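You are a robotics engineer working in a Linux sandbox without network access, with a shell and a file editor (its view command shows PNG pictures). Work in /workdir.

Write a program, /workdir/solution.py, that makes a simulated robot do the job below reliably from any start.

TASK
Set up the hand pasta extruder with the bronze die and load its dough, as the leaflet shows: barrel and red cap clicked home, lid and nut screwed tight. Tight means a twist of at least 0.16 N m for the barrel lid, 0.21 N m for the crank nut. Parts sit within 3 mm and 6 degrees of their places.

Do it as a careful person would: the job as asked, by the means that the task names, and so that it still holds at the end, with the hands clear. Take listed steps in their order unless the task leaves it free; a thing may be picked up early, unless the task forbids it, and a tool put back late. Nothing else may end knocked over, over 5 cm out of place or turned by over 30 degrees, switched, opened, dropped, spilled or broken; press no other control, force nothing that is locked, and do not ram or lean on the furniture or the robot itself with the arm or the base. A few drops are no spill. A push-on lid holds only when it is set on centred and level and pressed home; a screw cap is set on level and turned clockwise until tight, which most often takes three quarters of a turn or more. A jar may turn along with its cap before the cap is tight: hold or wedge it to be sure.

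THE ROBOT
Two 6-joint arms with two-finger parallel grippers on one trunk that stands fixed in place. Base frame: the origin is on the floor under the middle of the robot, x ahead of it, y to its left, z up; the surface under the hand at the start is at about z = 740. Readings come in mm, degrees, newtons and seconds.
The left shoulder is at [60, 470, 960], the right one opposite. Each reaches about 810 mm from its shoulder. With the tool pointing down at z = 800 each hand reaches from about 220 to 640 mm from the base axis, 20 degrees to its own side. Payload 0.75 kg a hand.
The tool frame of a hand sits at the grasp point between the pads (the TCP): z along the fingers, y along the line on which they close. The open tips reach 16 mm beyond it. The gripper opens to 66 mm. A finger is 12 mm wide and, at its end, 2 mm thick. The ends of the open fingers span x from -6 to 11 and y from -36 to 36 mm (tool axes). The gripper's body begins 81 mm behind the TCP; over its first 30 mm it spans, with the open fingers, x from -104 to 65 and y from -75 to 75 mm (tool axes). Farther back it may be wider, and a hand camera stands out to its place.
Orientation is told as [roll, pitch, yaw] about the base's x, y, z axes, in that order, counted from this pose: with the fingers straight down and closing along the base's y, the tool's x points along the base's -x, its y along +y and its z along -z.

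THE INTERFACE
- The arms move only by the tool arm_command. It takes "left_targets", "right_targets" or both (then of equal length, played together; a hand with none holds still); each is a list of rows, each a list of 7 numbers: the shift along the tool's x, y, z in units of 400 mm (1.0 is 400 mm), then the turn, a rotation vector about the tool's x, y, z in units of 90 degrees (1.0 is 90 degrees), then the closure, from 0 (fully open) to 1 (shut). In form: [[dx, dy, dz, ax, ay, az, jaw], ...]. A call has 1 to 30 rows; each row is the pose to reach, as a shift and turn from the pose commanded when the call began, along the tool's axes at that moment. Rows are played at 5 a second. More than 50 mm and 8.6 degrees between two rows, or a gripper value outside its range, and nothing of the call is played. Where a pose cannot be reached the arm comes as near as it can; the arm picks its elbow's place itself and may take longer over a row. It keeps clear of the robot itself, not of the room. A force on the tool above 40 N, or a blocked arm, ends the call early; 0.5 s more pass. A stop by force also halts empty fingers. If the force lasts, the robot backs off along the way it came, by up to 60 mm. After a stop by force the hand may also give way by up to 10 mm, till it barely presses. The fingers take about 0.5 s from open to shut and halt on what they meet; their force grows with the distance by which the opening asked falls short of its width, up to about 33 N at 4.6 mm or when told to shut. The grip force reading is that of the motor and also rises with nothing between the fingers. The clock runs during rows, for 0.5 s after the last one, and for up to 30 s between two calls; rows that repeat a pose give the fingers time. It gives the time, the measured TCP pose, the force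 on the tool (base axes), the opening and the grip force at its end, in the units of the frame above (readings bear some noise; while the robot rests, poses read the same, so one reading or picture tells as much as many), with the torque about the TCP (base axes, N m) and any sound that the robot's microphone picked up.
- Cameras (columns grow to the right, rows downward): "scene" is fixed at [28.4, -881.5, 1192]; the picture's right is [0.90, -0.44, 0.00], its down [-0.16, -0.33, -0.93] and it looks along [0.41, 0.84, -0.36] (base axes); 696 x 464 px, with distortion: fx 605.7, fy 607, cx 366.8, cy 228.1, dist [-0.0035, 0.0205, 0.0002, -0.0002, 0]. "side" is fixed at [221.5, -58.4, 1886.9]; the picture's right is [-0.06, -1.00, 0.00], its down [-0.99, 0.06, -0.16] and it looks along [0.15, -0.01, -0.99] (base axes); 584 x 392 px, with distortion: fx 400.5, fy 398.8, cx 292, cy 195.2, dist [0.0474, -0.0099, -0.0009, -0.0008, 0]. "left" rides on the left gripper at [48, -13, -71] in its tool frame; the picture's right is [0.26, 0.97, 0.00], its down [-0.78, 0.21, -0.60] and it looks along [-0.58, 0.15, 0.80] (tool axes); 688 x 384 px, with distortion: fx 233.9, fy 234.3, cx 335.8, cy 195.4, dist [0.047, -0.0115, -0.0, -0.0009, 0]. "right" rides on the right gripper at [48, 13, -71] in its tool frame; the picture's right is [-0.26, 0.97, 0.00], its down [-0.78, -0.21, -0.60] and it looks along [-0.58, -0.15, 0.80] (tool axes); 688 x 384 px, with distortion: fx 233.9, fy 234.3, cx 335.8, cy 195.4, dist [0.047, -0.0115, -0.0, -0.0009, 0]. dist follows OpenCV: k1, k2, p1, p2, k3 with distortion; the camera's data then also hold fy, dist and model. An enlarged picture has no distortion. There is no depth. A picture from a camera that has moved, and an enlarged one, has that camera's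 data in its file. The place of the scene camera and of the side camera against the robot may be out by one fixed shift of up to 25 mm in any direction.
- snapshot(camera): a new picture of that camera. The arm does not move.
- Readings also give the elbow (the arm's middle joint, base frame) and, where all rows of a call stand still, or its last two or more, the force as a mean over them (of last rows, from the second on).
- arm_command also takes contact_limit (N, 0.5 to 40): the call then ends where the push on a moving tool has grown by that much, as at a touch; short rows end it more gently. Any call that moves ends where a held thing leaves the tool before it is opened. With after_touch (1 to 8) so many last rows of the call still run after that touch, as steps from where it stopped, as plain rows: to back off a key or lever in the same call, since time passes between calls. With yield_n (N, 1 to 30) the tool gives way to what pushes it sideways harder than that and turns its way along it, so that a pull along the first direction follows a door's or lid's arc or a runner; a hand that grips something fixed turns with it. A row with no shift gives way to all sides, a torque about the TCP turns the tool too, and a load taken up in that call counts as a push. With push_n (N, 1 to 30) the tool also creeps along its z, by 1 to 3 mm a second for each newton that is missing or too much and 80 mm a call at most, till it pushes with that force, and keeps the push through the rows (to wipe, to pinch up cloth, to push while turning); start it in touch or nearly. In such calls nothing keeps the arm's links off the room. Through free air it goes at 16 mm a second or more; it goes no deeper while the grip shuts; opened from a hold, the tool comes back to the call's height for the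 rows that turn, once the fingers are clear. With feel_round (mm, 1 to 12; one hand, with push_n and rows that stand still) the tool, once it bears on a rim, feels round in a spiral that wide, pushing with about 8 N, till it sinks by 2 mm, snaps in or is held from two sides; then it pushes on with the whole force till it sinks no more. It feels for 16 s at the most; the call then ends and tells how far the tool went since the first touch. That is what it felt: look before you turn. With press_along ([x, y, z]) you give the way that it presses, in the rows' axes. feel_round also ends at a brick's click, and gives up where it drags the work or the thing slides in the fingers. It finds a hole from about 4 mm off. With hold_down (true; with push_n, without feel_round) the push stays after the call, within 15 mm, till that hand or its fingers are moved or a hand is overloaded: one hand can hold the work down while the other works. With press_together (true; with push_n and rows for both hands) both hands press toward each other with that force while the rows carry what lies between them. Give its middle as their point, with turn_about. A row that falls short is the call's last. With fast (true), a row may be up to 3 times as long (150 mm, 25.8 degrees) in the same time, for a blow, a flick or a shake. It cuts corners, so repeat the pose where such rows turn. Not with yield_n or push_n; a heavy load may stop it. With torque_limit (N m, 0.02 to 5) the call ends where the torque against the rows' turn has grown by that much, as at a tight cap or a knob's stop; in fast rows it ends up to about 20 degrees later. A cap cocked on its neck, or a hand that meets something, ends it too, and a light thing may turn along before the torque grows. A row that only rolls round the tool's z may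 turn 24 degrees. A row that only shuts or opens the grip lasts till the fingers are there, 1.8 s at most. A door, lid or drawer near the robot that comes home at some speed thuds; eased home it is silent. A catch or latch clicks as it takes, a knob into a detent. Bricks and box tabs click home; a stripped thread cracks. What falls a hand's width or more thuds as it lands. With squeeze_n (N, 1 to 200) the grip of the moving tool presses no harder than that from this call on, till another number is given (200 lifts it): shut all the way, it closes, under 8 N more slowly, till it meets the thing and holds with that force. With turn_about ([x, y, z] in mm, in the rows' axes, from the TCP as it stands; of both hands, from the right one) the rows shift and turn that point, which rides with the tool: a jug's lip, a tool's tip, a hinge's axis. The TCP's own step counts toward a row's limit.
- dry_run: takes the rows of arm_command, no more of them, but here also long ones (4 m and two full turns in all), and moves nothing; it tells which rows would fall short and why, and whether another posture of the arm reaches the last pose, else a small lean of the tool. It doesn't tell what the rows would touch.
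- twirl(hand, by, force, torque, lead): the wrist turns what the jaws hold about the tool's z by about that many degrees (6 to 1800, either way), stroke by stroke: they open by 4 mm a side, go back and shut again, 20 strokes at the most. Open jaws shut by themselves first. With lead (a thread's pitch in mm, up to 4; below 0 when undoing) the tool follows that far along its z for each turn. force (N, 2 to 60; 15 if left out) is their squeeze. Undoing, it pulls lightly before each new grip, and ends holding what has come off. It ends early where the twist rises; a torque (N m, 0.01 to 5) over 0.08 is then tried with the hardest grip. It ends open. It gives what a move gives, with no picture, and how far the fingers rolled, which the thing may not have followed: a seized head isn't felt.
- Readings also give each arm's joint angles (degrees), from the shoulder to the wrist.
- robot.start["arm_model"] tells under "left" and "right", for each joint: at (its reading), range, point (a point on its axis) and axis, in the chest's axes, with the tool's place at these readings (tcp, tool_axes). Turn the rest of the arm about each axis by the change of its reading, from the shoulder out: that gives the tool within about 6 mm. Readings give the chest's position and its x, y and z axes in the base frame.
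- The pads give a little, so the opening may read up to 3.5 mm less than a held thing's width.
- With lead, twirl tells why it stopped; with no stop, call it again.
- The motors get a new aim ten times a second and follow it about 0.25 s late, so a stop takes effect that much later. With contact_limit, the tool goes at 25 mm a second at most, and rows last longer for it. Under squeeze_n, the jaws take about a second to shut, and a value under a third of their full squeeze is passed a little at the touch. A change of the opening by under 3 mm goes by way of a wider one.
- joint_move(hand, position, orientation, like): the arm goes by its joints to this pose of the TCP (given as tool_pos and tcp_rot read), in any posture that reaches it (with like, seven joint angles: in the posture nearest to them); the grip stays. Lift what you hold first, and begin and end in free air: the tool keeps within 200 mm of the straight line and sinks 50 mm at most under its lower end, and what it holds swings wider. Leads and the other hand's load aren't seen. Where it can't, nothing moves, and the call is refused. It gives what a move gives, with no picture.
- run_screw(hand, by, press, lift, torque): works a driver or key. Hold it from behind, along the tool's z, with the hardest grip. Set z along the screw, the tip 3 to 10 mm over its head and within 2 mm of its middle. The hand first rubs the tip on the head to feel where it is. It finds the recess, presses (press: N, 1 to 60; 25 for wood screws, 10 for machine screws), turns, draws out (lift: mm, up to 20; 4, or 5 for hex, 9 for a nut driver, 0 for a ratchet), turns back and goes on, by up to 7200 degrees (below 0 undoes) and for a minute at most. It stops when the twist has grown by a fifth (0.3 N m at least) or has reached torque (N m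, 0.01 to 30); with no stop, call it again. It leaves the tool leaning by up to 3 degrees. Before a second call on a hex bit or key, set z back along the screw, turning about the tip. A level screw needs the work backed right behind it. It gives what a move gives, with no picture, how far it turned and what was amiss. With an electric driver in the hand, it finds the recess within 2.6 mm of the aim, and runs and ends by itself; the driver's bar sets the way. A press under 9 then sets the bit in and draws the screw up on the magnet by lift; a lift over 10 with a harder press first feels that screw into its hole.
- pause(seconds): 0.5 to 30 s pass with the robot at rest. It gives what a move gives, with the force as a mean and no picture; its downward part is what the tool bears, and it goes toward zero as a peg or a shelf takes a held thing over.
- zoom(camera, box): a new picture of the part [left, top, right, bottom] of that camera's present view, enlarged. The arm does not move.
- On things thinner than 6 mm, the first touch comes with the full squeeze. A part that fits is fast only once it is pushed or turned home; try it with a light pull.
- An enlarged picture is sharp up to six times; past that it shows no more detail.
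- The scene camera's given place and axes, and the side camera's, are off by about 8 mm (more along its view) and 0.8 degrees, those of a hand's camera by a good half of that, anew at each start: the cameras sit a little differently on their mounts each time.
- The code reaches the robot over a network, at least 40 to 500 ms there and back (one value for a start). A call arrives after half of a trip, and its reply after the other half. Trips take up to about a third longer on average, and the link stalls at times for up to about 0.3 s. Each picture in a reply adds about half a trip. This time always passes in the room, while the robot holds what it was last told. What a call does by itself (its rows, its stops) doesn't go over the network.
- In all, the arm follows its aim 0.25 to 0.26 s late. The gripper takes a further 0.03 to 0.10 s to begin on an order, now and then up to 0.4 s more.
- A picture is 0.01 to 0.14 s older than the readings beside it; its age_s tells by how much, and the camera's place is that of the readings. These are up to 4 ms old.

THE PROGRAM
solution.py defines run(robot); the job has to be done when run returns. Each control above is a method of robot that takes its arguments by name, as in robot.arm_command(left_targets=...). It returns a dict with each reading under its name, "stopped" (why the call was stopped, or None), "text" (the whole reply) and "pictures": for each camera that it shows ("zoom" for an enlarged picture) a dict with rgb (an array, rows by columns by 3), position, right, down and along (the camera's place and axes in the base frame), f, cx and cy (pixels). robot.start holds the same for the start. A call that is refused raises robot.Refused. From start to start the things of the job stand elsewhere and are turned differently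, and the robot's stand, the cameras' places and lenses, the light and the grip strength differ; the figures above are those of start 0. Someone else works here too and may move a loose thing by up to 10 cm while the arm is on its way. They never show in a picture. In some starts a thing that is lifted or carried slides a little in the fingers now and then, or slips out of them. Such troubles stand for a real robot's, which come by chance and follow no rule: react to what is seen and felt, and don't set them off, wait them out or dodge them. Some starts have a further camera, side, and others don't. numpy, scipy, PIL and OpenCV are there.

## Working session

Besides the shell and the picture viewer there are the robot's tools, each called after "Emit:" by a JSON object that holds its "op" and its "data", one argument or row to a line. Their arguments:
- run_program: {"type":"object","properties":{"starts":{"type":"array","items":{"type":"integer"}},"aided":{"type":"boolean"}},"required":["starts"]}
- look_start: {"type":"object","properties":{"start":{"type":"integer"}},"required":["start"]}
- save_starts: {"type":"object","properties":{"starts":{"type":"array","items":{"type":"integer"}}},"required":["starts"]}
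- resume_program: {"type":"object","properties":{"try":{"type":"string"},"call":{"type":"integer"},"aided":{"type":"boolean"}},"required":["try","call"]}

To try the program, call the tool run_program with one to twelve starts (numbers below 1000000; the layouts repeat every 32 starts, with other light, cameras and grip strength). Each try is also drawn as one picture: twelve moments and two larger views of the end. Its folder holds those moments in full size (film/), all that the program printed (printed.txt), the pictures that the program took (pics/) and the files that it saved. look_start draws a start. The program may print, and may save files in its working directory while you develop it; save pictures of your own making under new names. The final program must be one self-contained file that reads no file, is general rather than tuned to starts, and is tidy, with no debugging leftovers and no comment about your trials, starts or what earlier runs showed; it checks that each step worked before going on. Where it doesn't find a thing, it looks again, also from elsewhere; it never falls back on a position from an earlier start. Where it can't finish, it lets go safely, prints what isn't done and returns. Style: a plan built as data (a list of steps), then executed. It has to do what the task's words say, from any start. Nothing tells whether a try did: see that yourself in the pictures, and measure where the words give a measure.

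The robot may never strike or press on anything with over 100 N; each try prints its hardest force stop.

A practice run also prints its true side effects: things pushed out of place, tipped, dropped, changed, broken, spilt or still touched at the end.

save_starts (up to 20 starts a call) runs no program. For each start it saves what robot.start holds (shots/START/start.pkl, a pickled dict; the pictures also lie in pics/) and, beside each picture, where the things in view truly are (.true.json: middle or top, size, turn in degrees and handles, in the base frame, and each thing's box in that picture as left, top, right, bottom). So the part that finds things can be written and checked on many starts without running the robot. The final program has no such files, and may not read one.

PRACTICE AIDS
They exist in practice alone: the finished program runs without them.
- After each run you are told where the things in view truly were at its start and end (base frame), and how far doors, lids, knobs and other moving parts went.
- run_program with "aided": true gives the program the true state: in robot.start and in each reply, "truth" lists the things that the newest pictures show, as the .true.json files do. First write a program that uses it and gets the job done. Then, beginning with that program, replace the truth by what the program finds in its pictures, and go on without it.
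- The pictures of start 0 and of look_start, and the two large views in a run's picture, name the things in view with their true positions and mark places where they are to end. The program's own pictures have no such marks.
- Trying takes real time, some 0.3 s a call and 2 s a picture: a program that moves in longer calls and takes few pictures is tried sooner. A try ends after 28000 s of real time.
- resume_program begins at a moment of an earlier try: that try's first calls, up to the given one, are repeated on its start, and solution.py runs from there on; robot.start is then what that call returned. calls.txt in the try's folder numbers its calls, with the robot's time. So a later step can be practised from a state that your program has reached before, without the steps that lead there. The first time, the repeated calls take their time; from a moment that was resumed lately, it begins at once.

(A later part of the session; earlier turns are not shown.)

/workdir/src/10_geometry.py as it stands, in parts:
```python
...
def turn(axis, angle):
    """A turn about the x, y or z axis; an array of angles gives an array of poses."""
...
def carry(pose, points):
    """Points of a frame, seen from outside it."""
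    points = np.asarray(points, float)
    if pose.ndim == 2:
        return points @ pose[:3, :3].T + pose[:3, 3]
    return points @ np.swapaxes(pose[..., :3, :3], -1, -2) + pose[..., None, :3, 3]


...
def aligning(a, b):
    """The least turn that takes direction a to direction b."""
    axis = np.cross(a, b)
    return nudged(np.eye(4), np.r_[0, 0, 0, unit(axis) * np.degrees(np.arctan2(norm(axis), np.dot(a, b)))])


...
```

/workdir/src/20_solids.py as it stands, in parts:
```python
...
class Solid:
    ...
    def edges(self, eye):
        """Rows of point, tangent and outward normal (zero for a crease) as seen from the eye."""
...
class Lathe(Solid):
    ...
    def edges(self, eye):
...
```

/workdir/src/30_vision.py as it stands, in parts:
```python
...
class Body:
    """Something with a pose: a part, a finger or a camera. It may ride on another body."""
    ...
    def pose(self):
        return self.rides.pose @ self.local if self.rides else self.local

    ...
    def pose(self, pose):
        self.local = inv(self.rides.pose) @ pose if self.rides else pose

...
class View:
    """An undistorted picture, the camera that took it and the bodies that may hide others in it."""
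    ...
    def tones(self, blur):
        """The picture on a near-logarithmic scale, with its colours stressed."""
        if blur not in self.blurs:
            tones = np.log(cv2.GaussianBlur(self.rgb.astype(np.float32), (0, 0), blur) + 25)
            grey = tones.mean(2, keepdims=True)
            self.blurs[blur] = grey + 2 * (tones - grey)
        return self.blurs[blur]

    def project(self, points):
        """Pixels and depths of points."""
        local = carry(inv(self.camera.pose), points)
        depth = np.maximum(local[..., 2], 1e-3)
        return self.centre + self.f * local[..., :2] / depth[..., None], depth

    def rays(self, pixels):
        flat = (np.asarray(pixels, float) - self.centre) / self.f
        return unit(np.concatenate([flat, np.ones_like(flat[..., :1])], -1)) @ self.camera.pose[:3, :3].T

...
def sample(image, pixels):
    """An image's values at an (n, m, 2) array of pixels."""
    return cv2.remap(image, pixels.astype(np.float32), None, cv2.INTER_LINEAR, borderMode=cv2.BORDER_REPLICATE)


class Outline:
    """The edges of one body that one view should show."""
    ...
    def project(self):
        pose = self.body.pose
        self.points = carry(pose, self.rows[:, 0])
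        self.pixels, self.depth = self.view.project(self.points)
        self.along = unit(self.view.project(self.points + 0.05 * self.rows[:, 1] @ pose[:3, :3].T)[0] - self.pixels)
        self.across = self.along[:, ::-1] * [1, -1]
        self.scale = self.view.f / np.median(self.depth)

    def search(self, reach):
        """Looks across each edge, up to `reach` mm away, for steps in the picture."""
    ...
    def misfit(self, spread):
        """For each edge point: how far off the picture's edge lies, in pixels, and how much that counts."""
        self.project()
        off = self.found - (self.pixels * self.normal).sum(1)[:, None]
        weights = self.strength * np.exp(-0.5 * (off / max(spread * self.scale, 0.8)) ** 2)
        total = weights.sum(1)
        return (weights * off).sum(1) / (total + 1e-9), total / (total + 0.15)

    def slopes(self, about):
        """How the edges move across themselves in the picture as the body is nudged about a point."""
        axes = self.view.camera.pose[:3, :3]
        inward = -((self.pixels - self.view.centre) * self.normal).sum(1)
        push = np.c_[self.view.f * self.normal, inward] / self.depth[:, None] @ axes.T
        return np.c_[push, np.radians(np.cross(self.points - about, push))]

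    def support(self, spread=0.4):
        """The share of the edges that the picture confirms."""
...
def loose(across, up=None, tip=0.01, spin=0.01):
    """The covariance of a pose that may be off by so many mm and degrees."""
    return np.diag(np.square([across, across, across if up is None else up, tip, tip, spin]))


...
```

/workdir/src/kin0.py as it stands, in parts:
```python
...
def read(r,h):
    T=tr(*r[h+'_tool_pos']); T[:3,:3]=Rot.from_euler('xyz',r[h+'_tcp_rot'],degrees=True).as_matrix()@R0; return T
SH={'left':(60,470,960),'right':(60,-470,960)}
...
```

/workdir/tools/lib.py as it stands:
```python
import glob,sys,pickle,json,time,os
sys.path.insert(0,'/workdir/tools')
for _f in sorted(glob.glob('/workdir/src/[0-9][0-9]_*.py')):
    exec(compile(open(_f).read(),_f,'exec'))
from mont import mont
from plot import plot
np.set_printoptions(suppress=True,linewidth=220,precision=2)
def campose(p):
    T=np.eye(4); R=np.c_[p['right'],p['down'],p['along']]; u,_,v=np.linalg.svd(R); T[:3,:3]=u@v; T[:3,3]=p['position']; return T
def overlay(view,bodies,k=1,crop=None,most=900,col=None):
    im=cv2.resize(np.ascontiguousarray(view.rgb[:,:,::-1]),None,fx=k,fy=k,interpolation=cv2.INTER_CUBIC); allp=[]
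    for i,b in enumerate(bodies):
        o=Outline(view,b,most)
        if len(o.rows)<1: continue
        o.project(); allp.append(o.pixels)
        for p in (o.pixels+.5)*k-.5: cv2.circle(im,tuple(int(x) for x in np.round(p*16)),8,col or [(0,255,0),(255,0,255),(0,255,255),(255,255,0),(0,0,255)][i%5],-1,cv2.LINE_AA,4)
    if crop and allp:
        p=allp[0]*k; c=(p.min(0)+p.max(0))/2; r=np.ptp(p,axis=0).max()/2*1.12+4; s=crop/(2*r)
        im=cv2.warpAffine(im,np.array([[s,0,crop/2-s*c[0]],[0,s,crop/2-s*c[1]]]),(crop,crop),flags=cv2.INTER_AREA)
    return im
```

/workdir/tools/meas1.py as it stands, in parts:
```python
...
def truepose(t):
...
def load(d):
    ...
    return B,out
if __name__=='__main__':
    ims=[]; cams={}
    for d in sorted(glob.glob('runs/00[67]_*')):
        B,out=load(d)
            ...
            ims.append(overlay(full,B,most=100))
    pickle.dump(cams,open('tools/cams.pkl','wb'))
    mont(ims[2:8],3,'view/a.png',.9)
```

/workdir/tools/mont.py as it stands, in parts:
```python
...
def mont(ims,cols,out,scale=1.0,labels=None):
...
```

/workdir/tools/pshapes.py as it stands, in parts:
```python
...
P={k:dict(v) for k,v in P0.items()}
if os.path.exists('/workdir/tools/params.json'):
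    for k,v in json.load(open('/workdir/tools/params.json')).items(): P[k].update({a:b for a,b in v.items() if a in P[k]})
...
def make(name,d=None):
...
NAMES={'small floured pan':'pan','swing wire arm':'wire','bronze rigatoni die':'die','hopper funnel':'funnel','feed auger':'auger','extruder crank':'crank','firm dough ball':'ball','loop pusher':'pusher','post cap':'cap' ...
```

Emit:
{"op": "run_program", "data": {
  "starts": [5,3,12],
  "aided": true
}}

```text
start 5: the program ran to its end; ended at 226 s after 210 calls; force stops 0; side effects: none; picture: runs/008_start5/film.png
truly, at the start (base frame, mm): small floured pan middle [305.0, 146.0, 750.0], turned 3.0 degrees; swing wire arm middle [363.0, 387.0, 751.0], turned -175.0 degrees; bronze rigatoni die middle [328.0, -186.0, 751.0], turned 86.0 degrees; hopper funnel middle [529.0, 190.0, 758.0], turned -77.0 degrees; feed auger middle [420.0, -417.0, 834.0], turned -65.0 degrees; extruder crank middle [428.0, -253.0, 751.0], turned -72.0 degrees; firm dough ball middle [450.0, 191.0, 754.0], turned 155.0 degrees; firm dough ball middle [316.0, 299.0, 754.0], turned -140.0 degrees; loop pusher middle [621.0, 347.0, 786.0], turned 180.0 degrees; post cap middle [462.0, -157.0, 748.0], turned -81.0 degrees; extruder barrel middle [673.0, -287.0, 815.0], turned -50.0 degrees; barrel lid middle [311.0, -318.0, 755.0], turned -148.0 degrees; crank nut middle [339.0, -20.0, 749.0], turned -146.0 degrees; steel spaghetti die middle [306.0, -115.0, 751.0], turned -90.0 degrees; extruder stand middle [481.0, 6.0, 785.0], turned -90.0 degrees; dough board middle [521.0, 315.0, 744.0], turned -90.0 degrees
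truly, at the end (base frame, mm): small floured pan middle [305.0, 146.0, 750.0], turned 3.0 degrees; swing wire arm middle [363.0, 387.0, 751.0], turned -175.0 degrees; bronze rigatoni die middle [328.0, -186.0, 751.0], turned 86.0 degrees; hopper funnel middle [529.0, 190.0, 758.0], turned -77.0 degrees; feed auger middle [420.0, -417.0, 834.0], turned -65.0 degrees; extruder crank middle [428.0, -253.0, 751.0], turned -72.0 degrees; firm dough ball middle [450.0, 191.0, 754.0], turned 155.0 degrees; firm dough ball middle [316.0, 299.0, 754.0], turned -140.0 degrees; loop pusher middle [621.0, 347.0, 786.0], turned 180.0 degrees; post cap middle [462.0, -157.0, 748.0], turned -81.0 degrees; extruder barrel middle [673.0, -287.0, 815.0], turned -50.0 degrees; barrel lid middle [311.0, -318.0, 755.0], turned -148.0 degrees; crank nut middle [339.0, -20.0, 749.0], turned -146.0 degrees; steel spaghetti die middle [306.0, -115.0, 751.0], turned -90.0 degrees; extruder stand middle [481.0, 6.0, 785.0], turned -90.0 degrees; dough board middle [521.0, 315.0, 744.0], turned -90.0 degrees
[-20, -20, 100, 100] -20 is not a number from 0 to 688
[600, 300, 720, 400] 720 is not a number from 0 to 688
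[0.5, 0.5, 100.2, 50.7] 1700.0 2321.3 1366.2

start 3: the program ran to its end; ended at 249 s after 210 calls; force stops 0; side effects: none; picture: runs/008_start3/film.png
truly, at the start (base frame, mm): small floured pan middle [365.0, 166.0, 750.0], turned 71.0 degrees; swing wire arm middle [390.0, 351.0, 751.0], turned 89.0 degrees; bronze rigatoni die middle [287.0, -51.0, 751.0], turned -91.0 degrees; hopper funnel middle [310.0, 296.0, 758.0], turned -169.0 degrees; feed auger middle [468.0, -426.0, 834.0], turned 52.0 degrees; extruder crank middle [302.0, -370.0, 751.0], turned -71.0 degrees; firm dough ball middle [596.0, 185.0, 754.0], turned -15.0 degrees; firm dough ball middle [294.0, 29.0, 754.0], turned -45.0 degrees; loop pusher middle [511.0, 357.0, 786.0], turned 74.0 degrees; post cap middle [340.0, -52.0, 748.0], turned 164.0 degrees; extruder barrel middle [707.0, -350.0, 815.0], turned -27.0 degrees; barrel lid middle [626.0, -209.0, 755.0], turned -83.0 degrees; crank nut middle [404.0, -299.0, 749.0], turned -158.0 degrees; steel spaghetti die middle [306.0, -165.0, 751.0], turned -90.0 degrees; extruder stand middle [481.0, -44.0, 785.0], turned -90.0 degrees; dough board middle [521.0, 265.0, 744.0], turned -90.0 degrees
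truly, at the end (base frame, mm): small floured pan middle [365.0, 166.0, 750.0], turned 71.0 degrees; swing wire arm middle [390.0, 351.0, 751.0], turned 89.0 degrees; bronze rigatoni die middle [287.0, -51.0, 751.0], turned -91.0 degrees; hopper funnel middle [310.0, 296.0, 758.0], turned -169.0 degrees; feed auger middle [468.0, -426.0, 834.0], turned 52.0 degrees; extruder crank middle [302.0, -370.0, 751.0], turned -71.0 degrees; firm dough ball middle [596.0, 185.0, 754.0], turned -15.0 degrees; firm dough ball middle [294.0, 29.0, 754.0], turned -45.0 degrees; loop pusher middle [511.0, 357.0, 786.0], turned 74.0 degrees; post cap middle [340.0, -52.0, 748.0], turned 164.0 degrees; extruder barrel middle [707.0, -350.0, 815.0], turned -27.0 degrees; barrel lid middle [626.0, -209.0, 755.0], turned -83.0 degrees; crank nut middle [404.0, -299.0, 749.0], turned -158.0 degrees; steel spaghetti die middle [306.0, -165.0, 751.0], turned -90.0 degrees; extruder stand middle [481.0, -44.0, 785.0], turned -90.0 degrees; dough board middle [521.0, 265.0, 744.0], turned -90.0 degrees
[-20, -20, 100, 100] -20 is not a number from 0 to 688
[600, 300, 720, 400] 720 is not a number from 0 to 688
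[0.5, 0.5, 100.2, 50.7] 1700.0 2321.3 1366.2

start 12: the program ran to its end; ended at 195 s after 210 calls; force stops 0; side effects: none; picture: runs/008_start12/film.png
truly, at the start (base frame, mm): small floured pan middle [366.0, 176.0, 750.0], turned -178.0 degrees; swing wire arm middle [416.0, 430.0, 751.0], turned 110.0 degrees; bronze rigatoni die middle [645.0, -265.0, 751.0], turned -74.0 degrees; hopper funnel middle [501.0, 140.0, 758.0], turned -79.0 degrees; feed auger middle [469.0, -217.0, 834.0], turned -131.0 degrees; extruder crank middle [393.0, -346.0, 751.0], turned -115.0 degrees; firm dough ball middle [601.0, 182.0, 762.0], turned 24.0 degrees; firm dough ball middle [605.0, 44.0, 754.0], turned -78.0 degrees; loop pusher middle [468.0, 289.0, 786.0], turned -152.0 degrees; post cap middle [315.0, 68.0, 748.0], turned 96.0 degrees; extruder barrel middle [589.0, -506.0, 815.0], turned -93.0 degrees; barrel lid middle [343.0, -466.0, 755.0], turned -92.0 degrees; crank nut middle [309.0, -80.0, 749.0], turned 98.0 degrees; steel spaghetti die middle [306.0, -165.0, 751.0], turned -90.0 degrees; extruder stand middle [481.0, -44.0, 785.0], turned -90.0 degrees; dough board middle [616.0, 230.0, 744.0], turned -125.0 degrees
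truly, at the end (base frame, mm): small floured pan middle [366.0, 176.0, 750.0], turned -178.0 degrees; swing wire arm middle [416.0, 430.0, 751.0], turned 110.0 degrees; bronze rigatoni die middle [645.0, -265.0, 751.0], turned -74.0 degrees; hopper funnel middle [501.0, 140.0, 758.0], turned -79.0 degrees; feed auger middle [469.0, -217.0, 834.0], turned -131.0 degrees; extruder crank middle [393.0, -346.0, 751.0], turned -115.0 degrees; firm dough ball middle [601.0, 182.0, 762.0], turned 24.0 degrees; firm dough ball middle [605.0, 44.0, 754.0], turned -78.0 degrees; loop pusher middle [468.0, 289.0, 786.0], turned -152.0 degrees; post cap middle [315.0, 68.0, 748.0], turned 96.0 degrees; extruder barrel middle [589.0, -506.0, 815.0], turned -93.0 degrees; barrel lid middle [343.0, -466.0, 755.0], turned -92.0 degrees; crank nut middle [309.0, -80.0, 749.0], turned 98.0 degrees; steel spaghetti die middle [306.0, -165.0, 751.0], turned -90.0 degrees; extruder stand middle [481.0, -44.0, 785.0], turned -90.0 degrees; drying block middle [511.0, -322.0, 750.0], turned -94.0 degrees
[-20, -20, 100, 100] -20 is not a number from 0 to 688
[600, 300, 720, 400] 720 is not a number from 0 to 688
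[0.5, 0.5, 100.2, 50.7] 1700.0 2321.3 1366.2
```

```bash
cd /workdir; sed -i 's/ay=-32/ay=32/' tools/pshapes.py; cat > tools/meas2.py <<'EOF'
_n=__name__; __name__='x'; exec(open('/workdir/tools/meas1.py').read()); __name__=_n
cams=pickle.load(open('tools/cams.pkl','rb'))
DATA=[]
for d in sorted(glob.glob('runs/00[67]_*')):
    B,out=load(d)
    if d.endswith('start2'): out=out[1:]
    for cam,C,full,Z in out: C.pose=cams[d,cam]
    DATA.append((d,B,out))
def pairs_of(name):
    G=[]
    for d,B,out in DATA:
        for b in B:
            if NAMES[b.name]==name:
                pr=[(Z[b.name],b) for cam,C,full,Z in out if b.name in Z and Outline(Z[b.name],b,60).share>.5]
                if pr: G.append(pr)
    return G
def fitshape(name,groups,reaches=(3,2,1,1,.6),fixed=(),freeof=None):
    keys=[k for k in P[name] if k not in fixed]
    for reach in reaches:
        S0=make(name); SP=[make(name,dict(P[name],**{k:P[name][k]+.01})) for k in keys]
        H=np.eye(len(keys))/1.5**2; g=np.zeros(len(keys)); from scipy.spatial import cKDTree
        for pr in groups:
            b=pr[0][1]; b.shape=S0
            free=freeof(pr) if freeof else {b:loose(1,.3,.05,1)}
            fit(pr,free,(reach,)); fb=list(free)[0]
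            Hl=np.zeros((len(keys)+6,)*2); gl=np.zeros(len(keys)+6); Hl[-6:,-6:]=inv(free[fb])
            for v,_ in pr:
                o=Outline(v,b,900)
                if len(o.rows)<5: continue
                o.search(reach); off,w=o.misfit(reach*.45); eye=carry(inv(b.pose),v.camera.pose[:3,3]); sl=o.slopes(fb.pose[:3,3]); J=[]
                for s in SP:
                    e=s.edges(eye)[:,0]; dd,i=cKDTree(e).query(o.rows[:,0]); mv=(e[i]-o.rows[:,0])*(dd<.08)[:,None]/.01
                    J.append(((mv@b.pose[:3,:3].T)*sl[:,:3]).sum(1))
                J=np.c_[np.array(J).T,sl]; w=w*.2/np.hypot(.4,.15*o.scale)**2
                Hl+=J.T@(J*w[:,None]); gl+=J.T@(off*w); v.blurs={}
            K=Hl[:-6,-6:]@inv(Hl[-6:,-6:]); H+=Hl[:-6,:-6]-K@Hl[-6:,:-6]; g+=gl[:-6]-K@gl[-6:]
        for k,x in zip(keys,np.linalg.solve(H,g)): P[name][k]=round(P[name][k]+float(x),3)
    sd=np.sqrt(np.diag(inv(H)))
    print(name,' '.join(f'{k}={P[name][k]:.1f}'+('?' if s>.3 else '') for k,s in zip(keys,sd)))
    S0=make(name)
    for pr in groups: pr[0][1].shape=S0
    json.dump(P,open('tools/params.json','w'))
if __name__=='__main__':
    if sys.argv[1]=='cams':
        for d,B,out in DATA:
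            for cam,C,full,Z in out:
                pr=[(Z[b.name],b) for b in B if b.name in Z]
                fit(pr,{C:loose(20,20,1,1),**{b:loose(.35,.01,.01,.4) for b in B}},(4,2,1,.8)); cams[d,cam]=C.pose
                for v in Z.values(): v.blurs={}
        pickle.dump(cams,open('tools/cams.pkl','wb'))
    else:
        ims=[]
        for n in sys.argv[2:]:
            G=pairs_of(n)
            if sys.argv[1]=='fit': fitshape(n,G)
            pr=[p for g in G for p in g]; pr.sort(key=lambda p:-p[0].f/p[0].project(p[1].middle)[1]*Outline(*p,60).share)
            sc=[p for p in pr if p[0].size[0]==696][:2]+[p for p in pr if p[0].size[0]!=696][:1]
            ims+=[overlay(v,[b],2,310,300) for v,b in sc]
        mont(ims,6,'view/a.png')
EOF
python3 tools/meas2.py cams; time python3 tools/meas2.py fit pan wire die funnel crank pusher cap barrel lid nut ball
```

```text
pan a=50.0 b=64.9 r=8.2 h=19.9 f=4.4 w=-0.0
wire hr=8.5 hi=4.6 hh=20.4 L=135.0 kr=7.5 kz0=0.1 kz1=24.0 ax=21.4 bx=105.6 ay=31.1 rr=2.7 rz=2.1
die R=24.3 h=7.0 pr=6.4 ph=21.2 c=0.0
funnel R0=24.3 z0=11.9? R1=25.3 z1=11.7 R2=29.6 h=36.1 ri=26.3 rj=17.0
crank hr=10.9 hh=21.7 L=85.8 bz0=16.0 bz1=21.8 by=6.2 bx=95.4 kr=10.9 kz=66.2 kc=3.3 s=5.6?
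pusher R=16.3 z0=4.1 z1=39.1 z2=43.2 Ro=20.9 Ri=14.3 t=6.0 zc=70.2 nw=7.8
cap R=8.5 h=15.8 rt=6.6 zc=13.5
barrel r0=24.3 z0=15.1 rf=31.1 z1=20.2 R=25.0 h=150.2 ri=20.2 hx=64.0 hR=20.9 hz0=27.7 hz1=105.4 hi=17.3 wy=12.4 wz0=23.1 wz1=61.4 wz2=86.7
lid R=29.5 h=17.2 br=11.8 bh=29.4 ri=7.7
nut R=14.1 h=17.6 rt=11.0 zc=13.4
ball R=15.8 h=15.3
real	0m29.780s
user	0m28.388s
sys	0m1.659s
```

View /workdir/view/a.png

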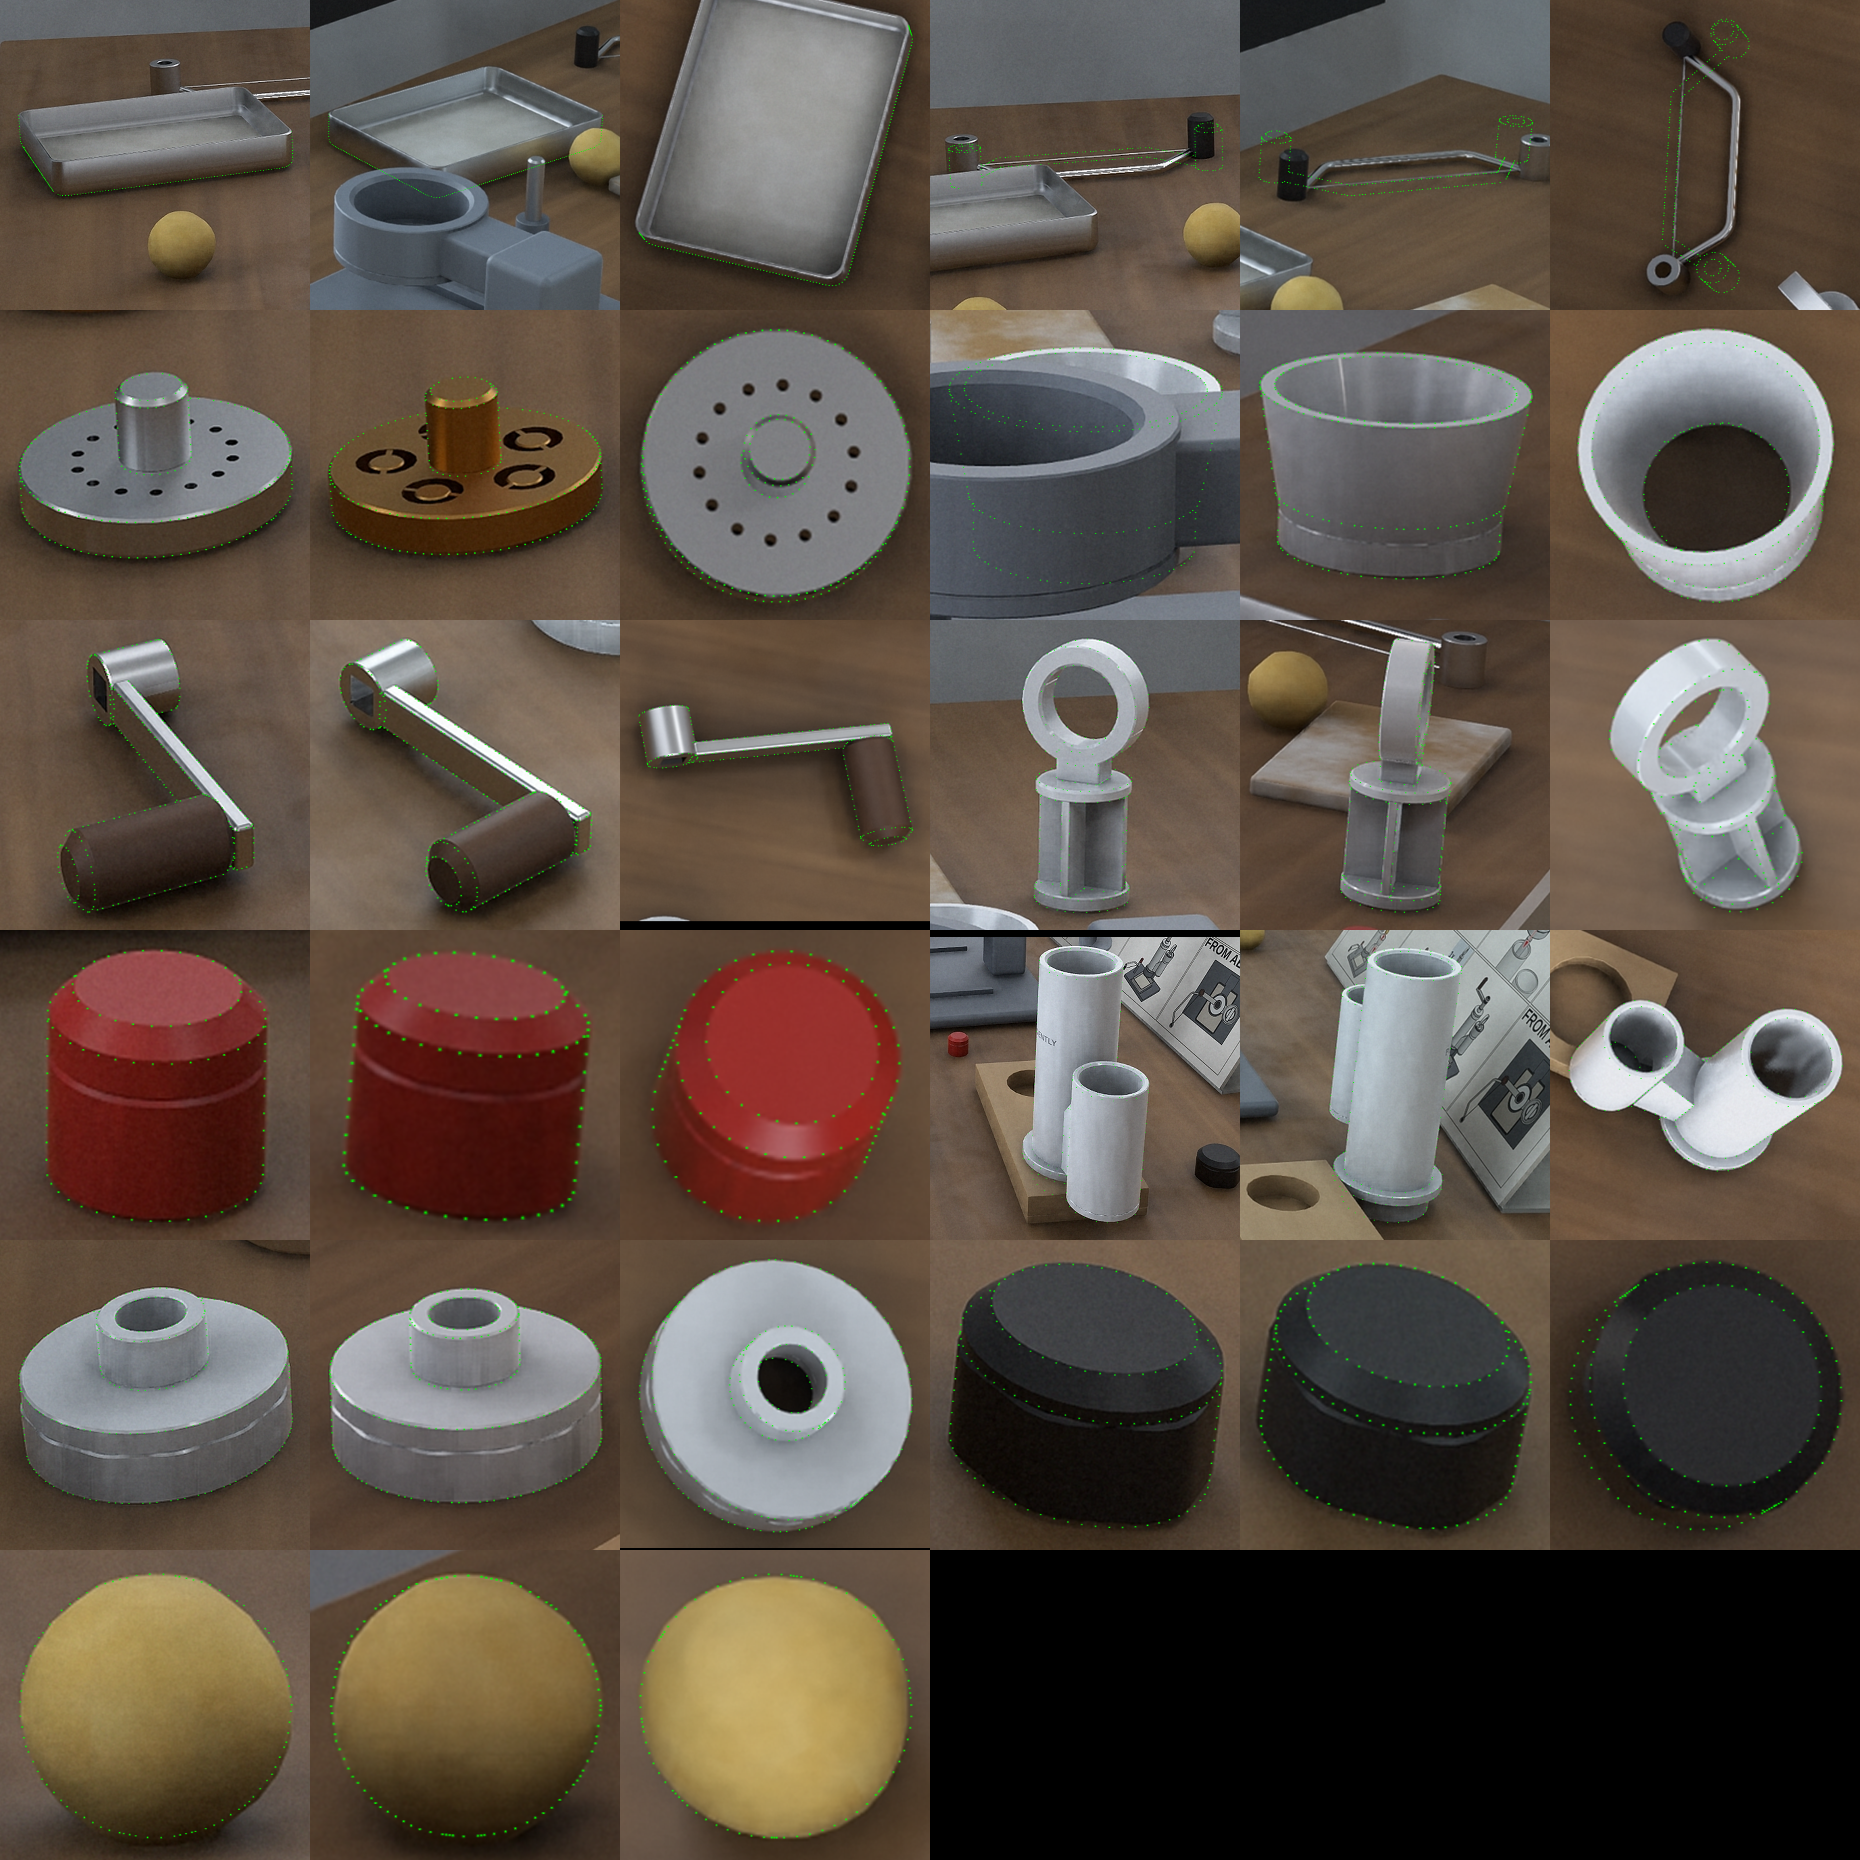

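```bash
cd /workdir && sed -i 's/ay=32/ay=-32/' tools/pshapes.py; python3 - <<'EOF'
import json
P=json.load(open('tools/params.json')); del P['wire'],P['pan']; json.dump(P,open('tools/params.json','w'))
EOF
sed -i "s/if sys.argv\[1\]=='fit': fitshape(n,G)/if sys.argv[1]=='fit': fitshape(n,G,fixed=('w',))/" tools/meas2.py; python3 tools/meas2.py cams; python3 tools/meas2.py fit pan wire; python3 - <<'EOF'
__name__='y'; exec(open('/workdir/tools/meas2.py').read())
G=pairs_of('auger')
best=[]
for pitch in (-24,-22,-20,20,22,24):
  for ph in range(0,360,30):
    s=make('auger',dict(P['auger'],pitch=pitch,phase=ph)); sc=0
    for g in G[:4]:
        for v,b in g: b.shape=s; sc+=Outline(v,b,100).support()
    best.append((round(sc,2),pitch,ph))
best.sort(); print(best[-4:]); P['auger'].update(pitch=best[-1][1],phase=best[-1][2])
fitshape('auger',G,fixed=('f1',))
pr=[p for g in G for p in g]; pr.sort(key=lambda p:-p[0].f/p[0].project(p[1].middle)[1]*Outline(*p,60).share)
ims=[overlay(v,[b],2,760,400)[:,250:510] for v,b in pr if v.size[0]==696][:4]
st,D,FI,GG,S=pickle.load(open('runs/008_start5/cal.pkl','rb'))
g=lambda p:np.uint8(255*(p['rgb'][:,:,::-1]/255)**.55)
A=np.hstack(ims+[cv2.resize(g(S[0][1]),None,fx=760/460,fy=760/460)[:,200:950]])
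cv2.imwrite('view/a.png',A)
mont([g(x[1])[:,150:550] for x in GG]+[g(x[2])[40:422,150:550] for x in GG],4,'view/b.png')
EOF
```

```text
pan a=49.9 b=64.8 r=8.0 h=19.8 f=4.1
wire hr=8.9 hi=4.1 hh=19.6 L=135.0 kr=7.3 kz0=-0.0 kz1=23.7 ax=22.9 bx=103.4 ay=-30.3 rr=2.2 rz=2.2
[(3.8, 22, 60), (3.83, 22, 90), (3.86, 24, 180), (4.13, 24, 150)]
auger r=7.0 h=150.5 s=4.7 h2=175.4 r3=2.9 h3=188.9 R=19.5 f0=14.3 pitch=26.1 phase=149.7?
```

View /workdir/view/a.png

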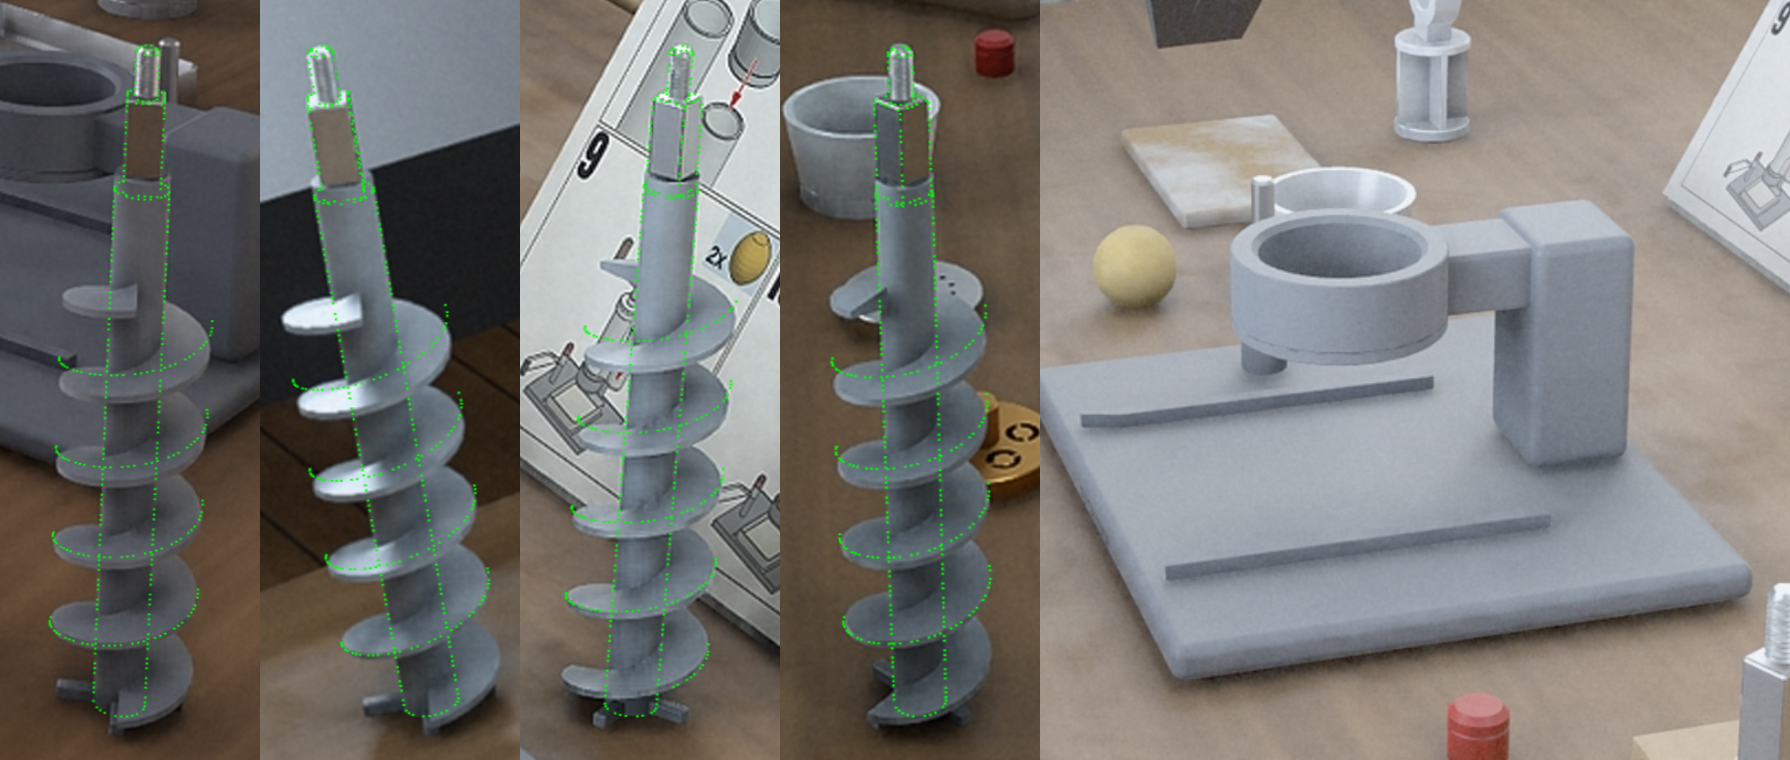

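View /workdir/view/b.png

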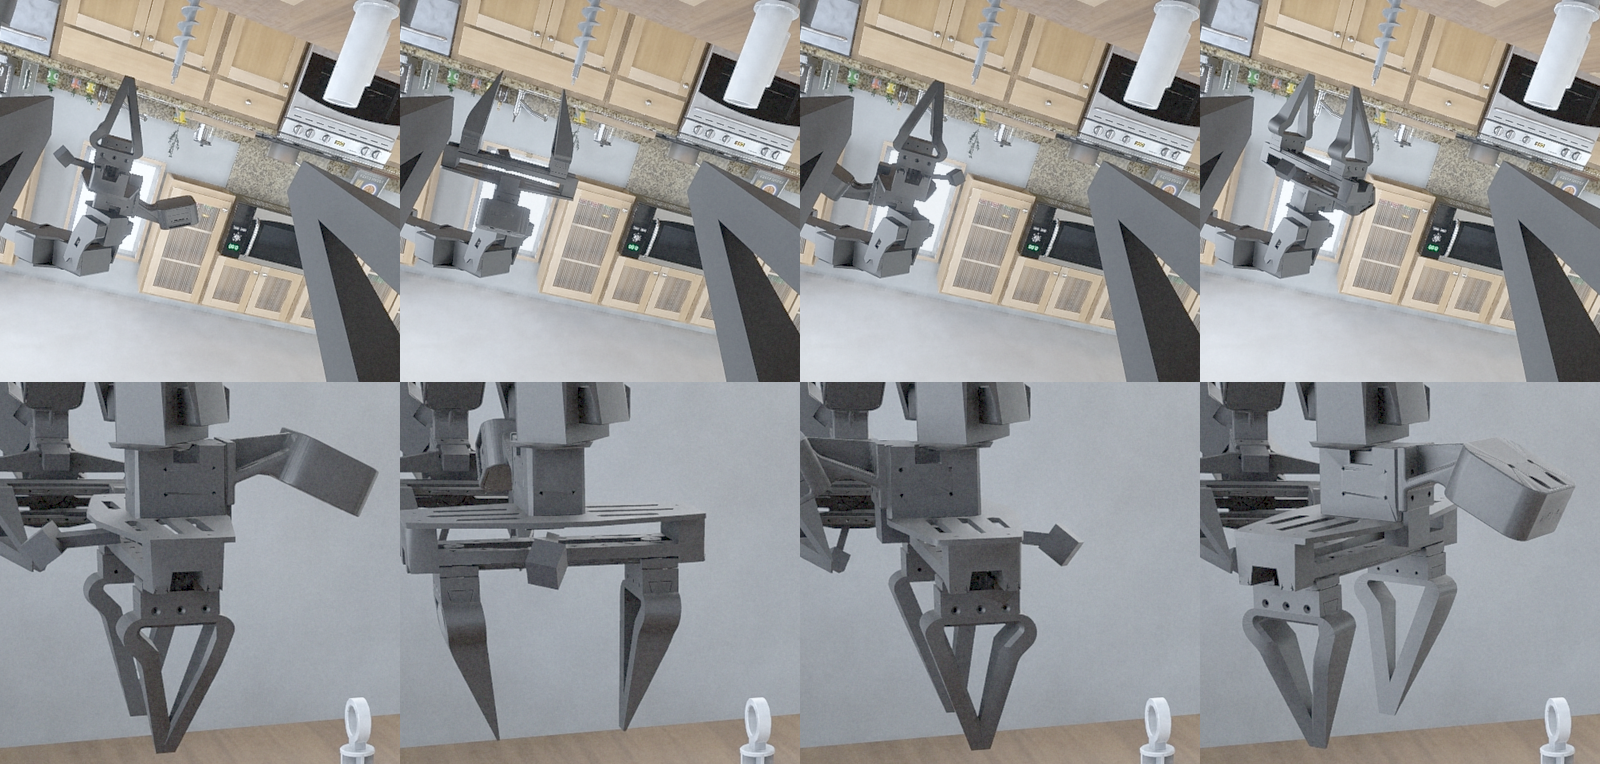

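```bash
cd /workdir && cat > tools/meas3.py <<'EOF'
__name__='y'; exec(open('/workdir/tools/meas2.py').read())
G=pairs_of('auger'); P['auger'].update(pitch=25,f0=4,f1=129,phase=0,R=19,h=153,s=5)
fitshape('auger',G,fixed=('f1','f0'),reaches=(3,2,2,1))
del DATA,G
groups=[]; REC=[]
for d in sorted(glob.glob('runs/008_*')):
    st,D,FI,GG,S=pickle.load(open(d+'/cal.pkl','rb'))
    for h,c,r,p in D:
        b=Body(SH['stand'],truepose(st)); C=Body(None,campose(p)); v=View(p,C); C0=C.pose
        best=[]
        T=v.tones(3.0)
        for roll in range(-6,7,2):
            C.pose=C0@turn('z',roll); l=Outline(v,b,150); l.project(); px,n=l.pixels,l.across*2
            R=int(v.f*.14); offs=np.array(list(itertools.product(range(-R,R+1,4),repeat=2)))
            g=px[None]+offs[:,None]; sc=np.minimum(norm(sample(T,g+n)-sample(T,g-n),axis=2),.2).mean(1); o=offs[sc.argmax()]
            m=px.mean(0); A=aligning(v.rays(m+o),v.rays(m)); Tn=C.pose.copy(); Tn[:3,:3]=A[:3,:3]@Tn[:3,:3]; best.append((sc.max(),roll,Tn))
        C.pose=max(best)[2]
        fit([(v,b)],{C:loose(10,10,3,3)},(12,8,5,3,1.5),400); v.blurs={}
        groups.append([(v,b)]); REC.append((d,h,c,r,C0,C,v,b))
fitshape('stand',groups[::3],(4,3,2,1.5,1,1,.7),fixed=('x0','x1','y0','y1'),freeof=lambda pr:{pr[0][0].camera:loose(10,10,3,3)})
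S=make('stand'); out=[]
for d,h,c,r,C0,C,v,b in REC:
    b.shape=S; cov=fit([(v,b)],{C:loose(10,10,3,3)},(3,1.5,.8),600)[C]; out.append((d,h,c,r,C0,C.pose,cov,Outline(v,b).support())); v.blurs={}
print(np.array([o[-1] for o in out]))
pickle.dump(out,open('tools/calrec.pkl','wb'))
mont([overlay(x[-2],[x[-1]],2,620,900) for x in REC[::27]],3,'view/a.png')
EOF
time python3 tools/meas3.py
```

```text
auger r=6.8 h=155.4 s=4.7 h2=176.0 r3=2.6 h3=189.7 R=19.5 pitch=25.8 phase=4.7?
stand h=20.9 pr=12.1 cx0=57.7 cx1=91.1 cy=19.9 ch=93.1 cr=4.2 R=33.6 z0=67.4 z1=92.6 ri=25.2 rc=27.1 zc=90.8 rl=20.3 zl=67.0 by=14.9 bz0=72.0 bz1=89.7 py=87.2 p1r=7.9 p1z=54.2 p2r=3.9 p2z=85.2 rx0=-71.3 rx1=40.6 ry0=51.6 ry1=57.5 rz=21.1
[0.84 0.43 0.42 0.7  0.39 0.36 0.75 0.43 0.5  0.76 0.56 0.78 0.79 0.49 0.56 0.82 0.4  0.37 0.85 0.34 0.81 0.71 0.55 0.43 0.81 0.61 0.41 0.84 0.47 0.83 0.81 0.63 0.41 0.89 0.44 0.7  0.83 0.51 0.7  0.87 0.35 0.8  0.75
 0.68 0.51 0.86 0.88 0.82 0.84 0.84 0.8  0.87 0.46 0.52 0.87 0.49 0.84 0.88 0.44 0.86 0.72 0.55 0.49 0.82 0.85 0.47 0.89 0.87 0.87 0.66 0.42 0.85 0.86 0.83 0.49 0.88 0.54 0.64 0.85 0.9  0.57 0.86 0.38 0.46 0.83 0.42
 0.66 0.85 0.38 0.41 0.69 0.84 0.49 0.88 0.61 0.47 0.8  0.37 0.61 0.83 0.64 0.85 0.81 0.62 0.45 0.79 0.88 0.46 0.76 0.48 0.85 0.78 0.57 0.63 0.84 0.51 0.4  0.86 0.85 0.83 0.86 0.47 0.83 0.74 0.45 0.85 0.84 0.85 0.84
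 0.88 0.42 0.54 0.84 0.45 0.62 0.85 0.44 0.4  0.87 0.83 0.38 0.87 0.39 0.5  0.86 0.68 0.76 0.84 0.52 0.87 0.85 0.4  0.84 0.84 0.82 0.35]
real	1m26.081s
user	1m27.019s
sys	0m2.614s
```

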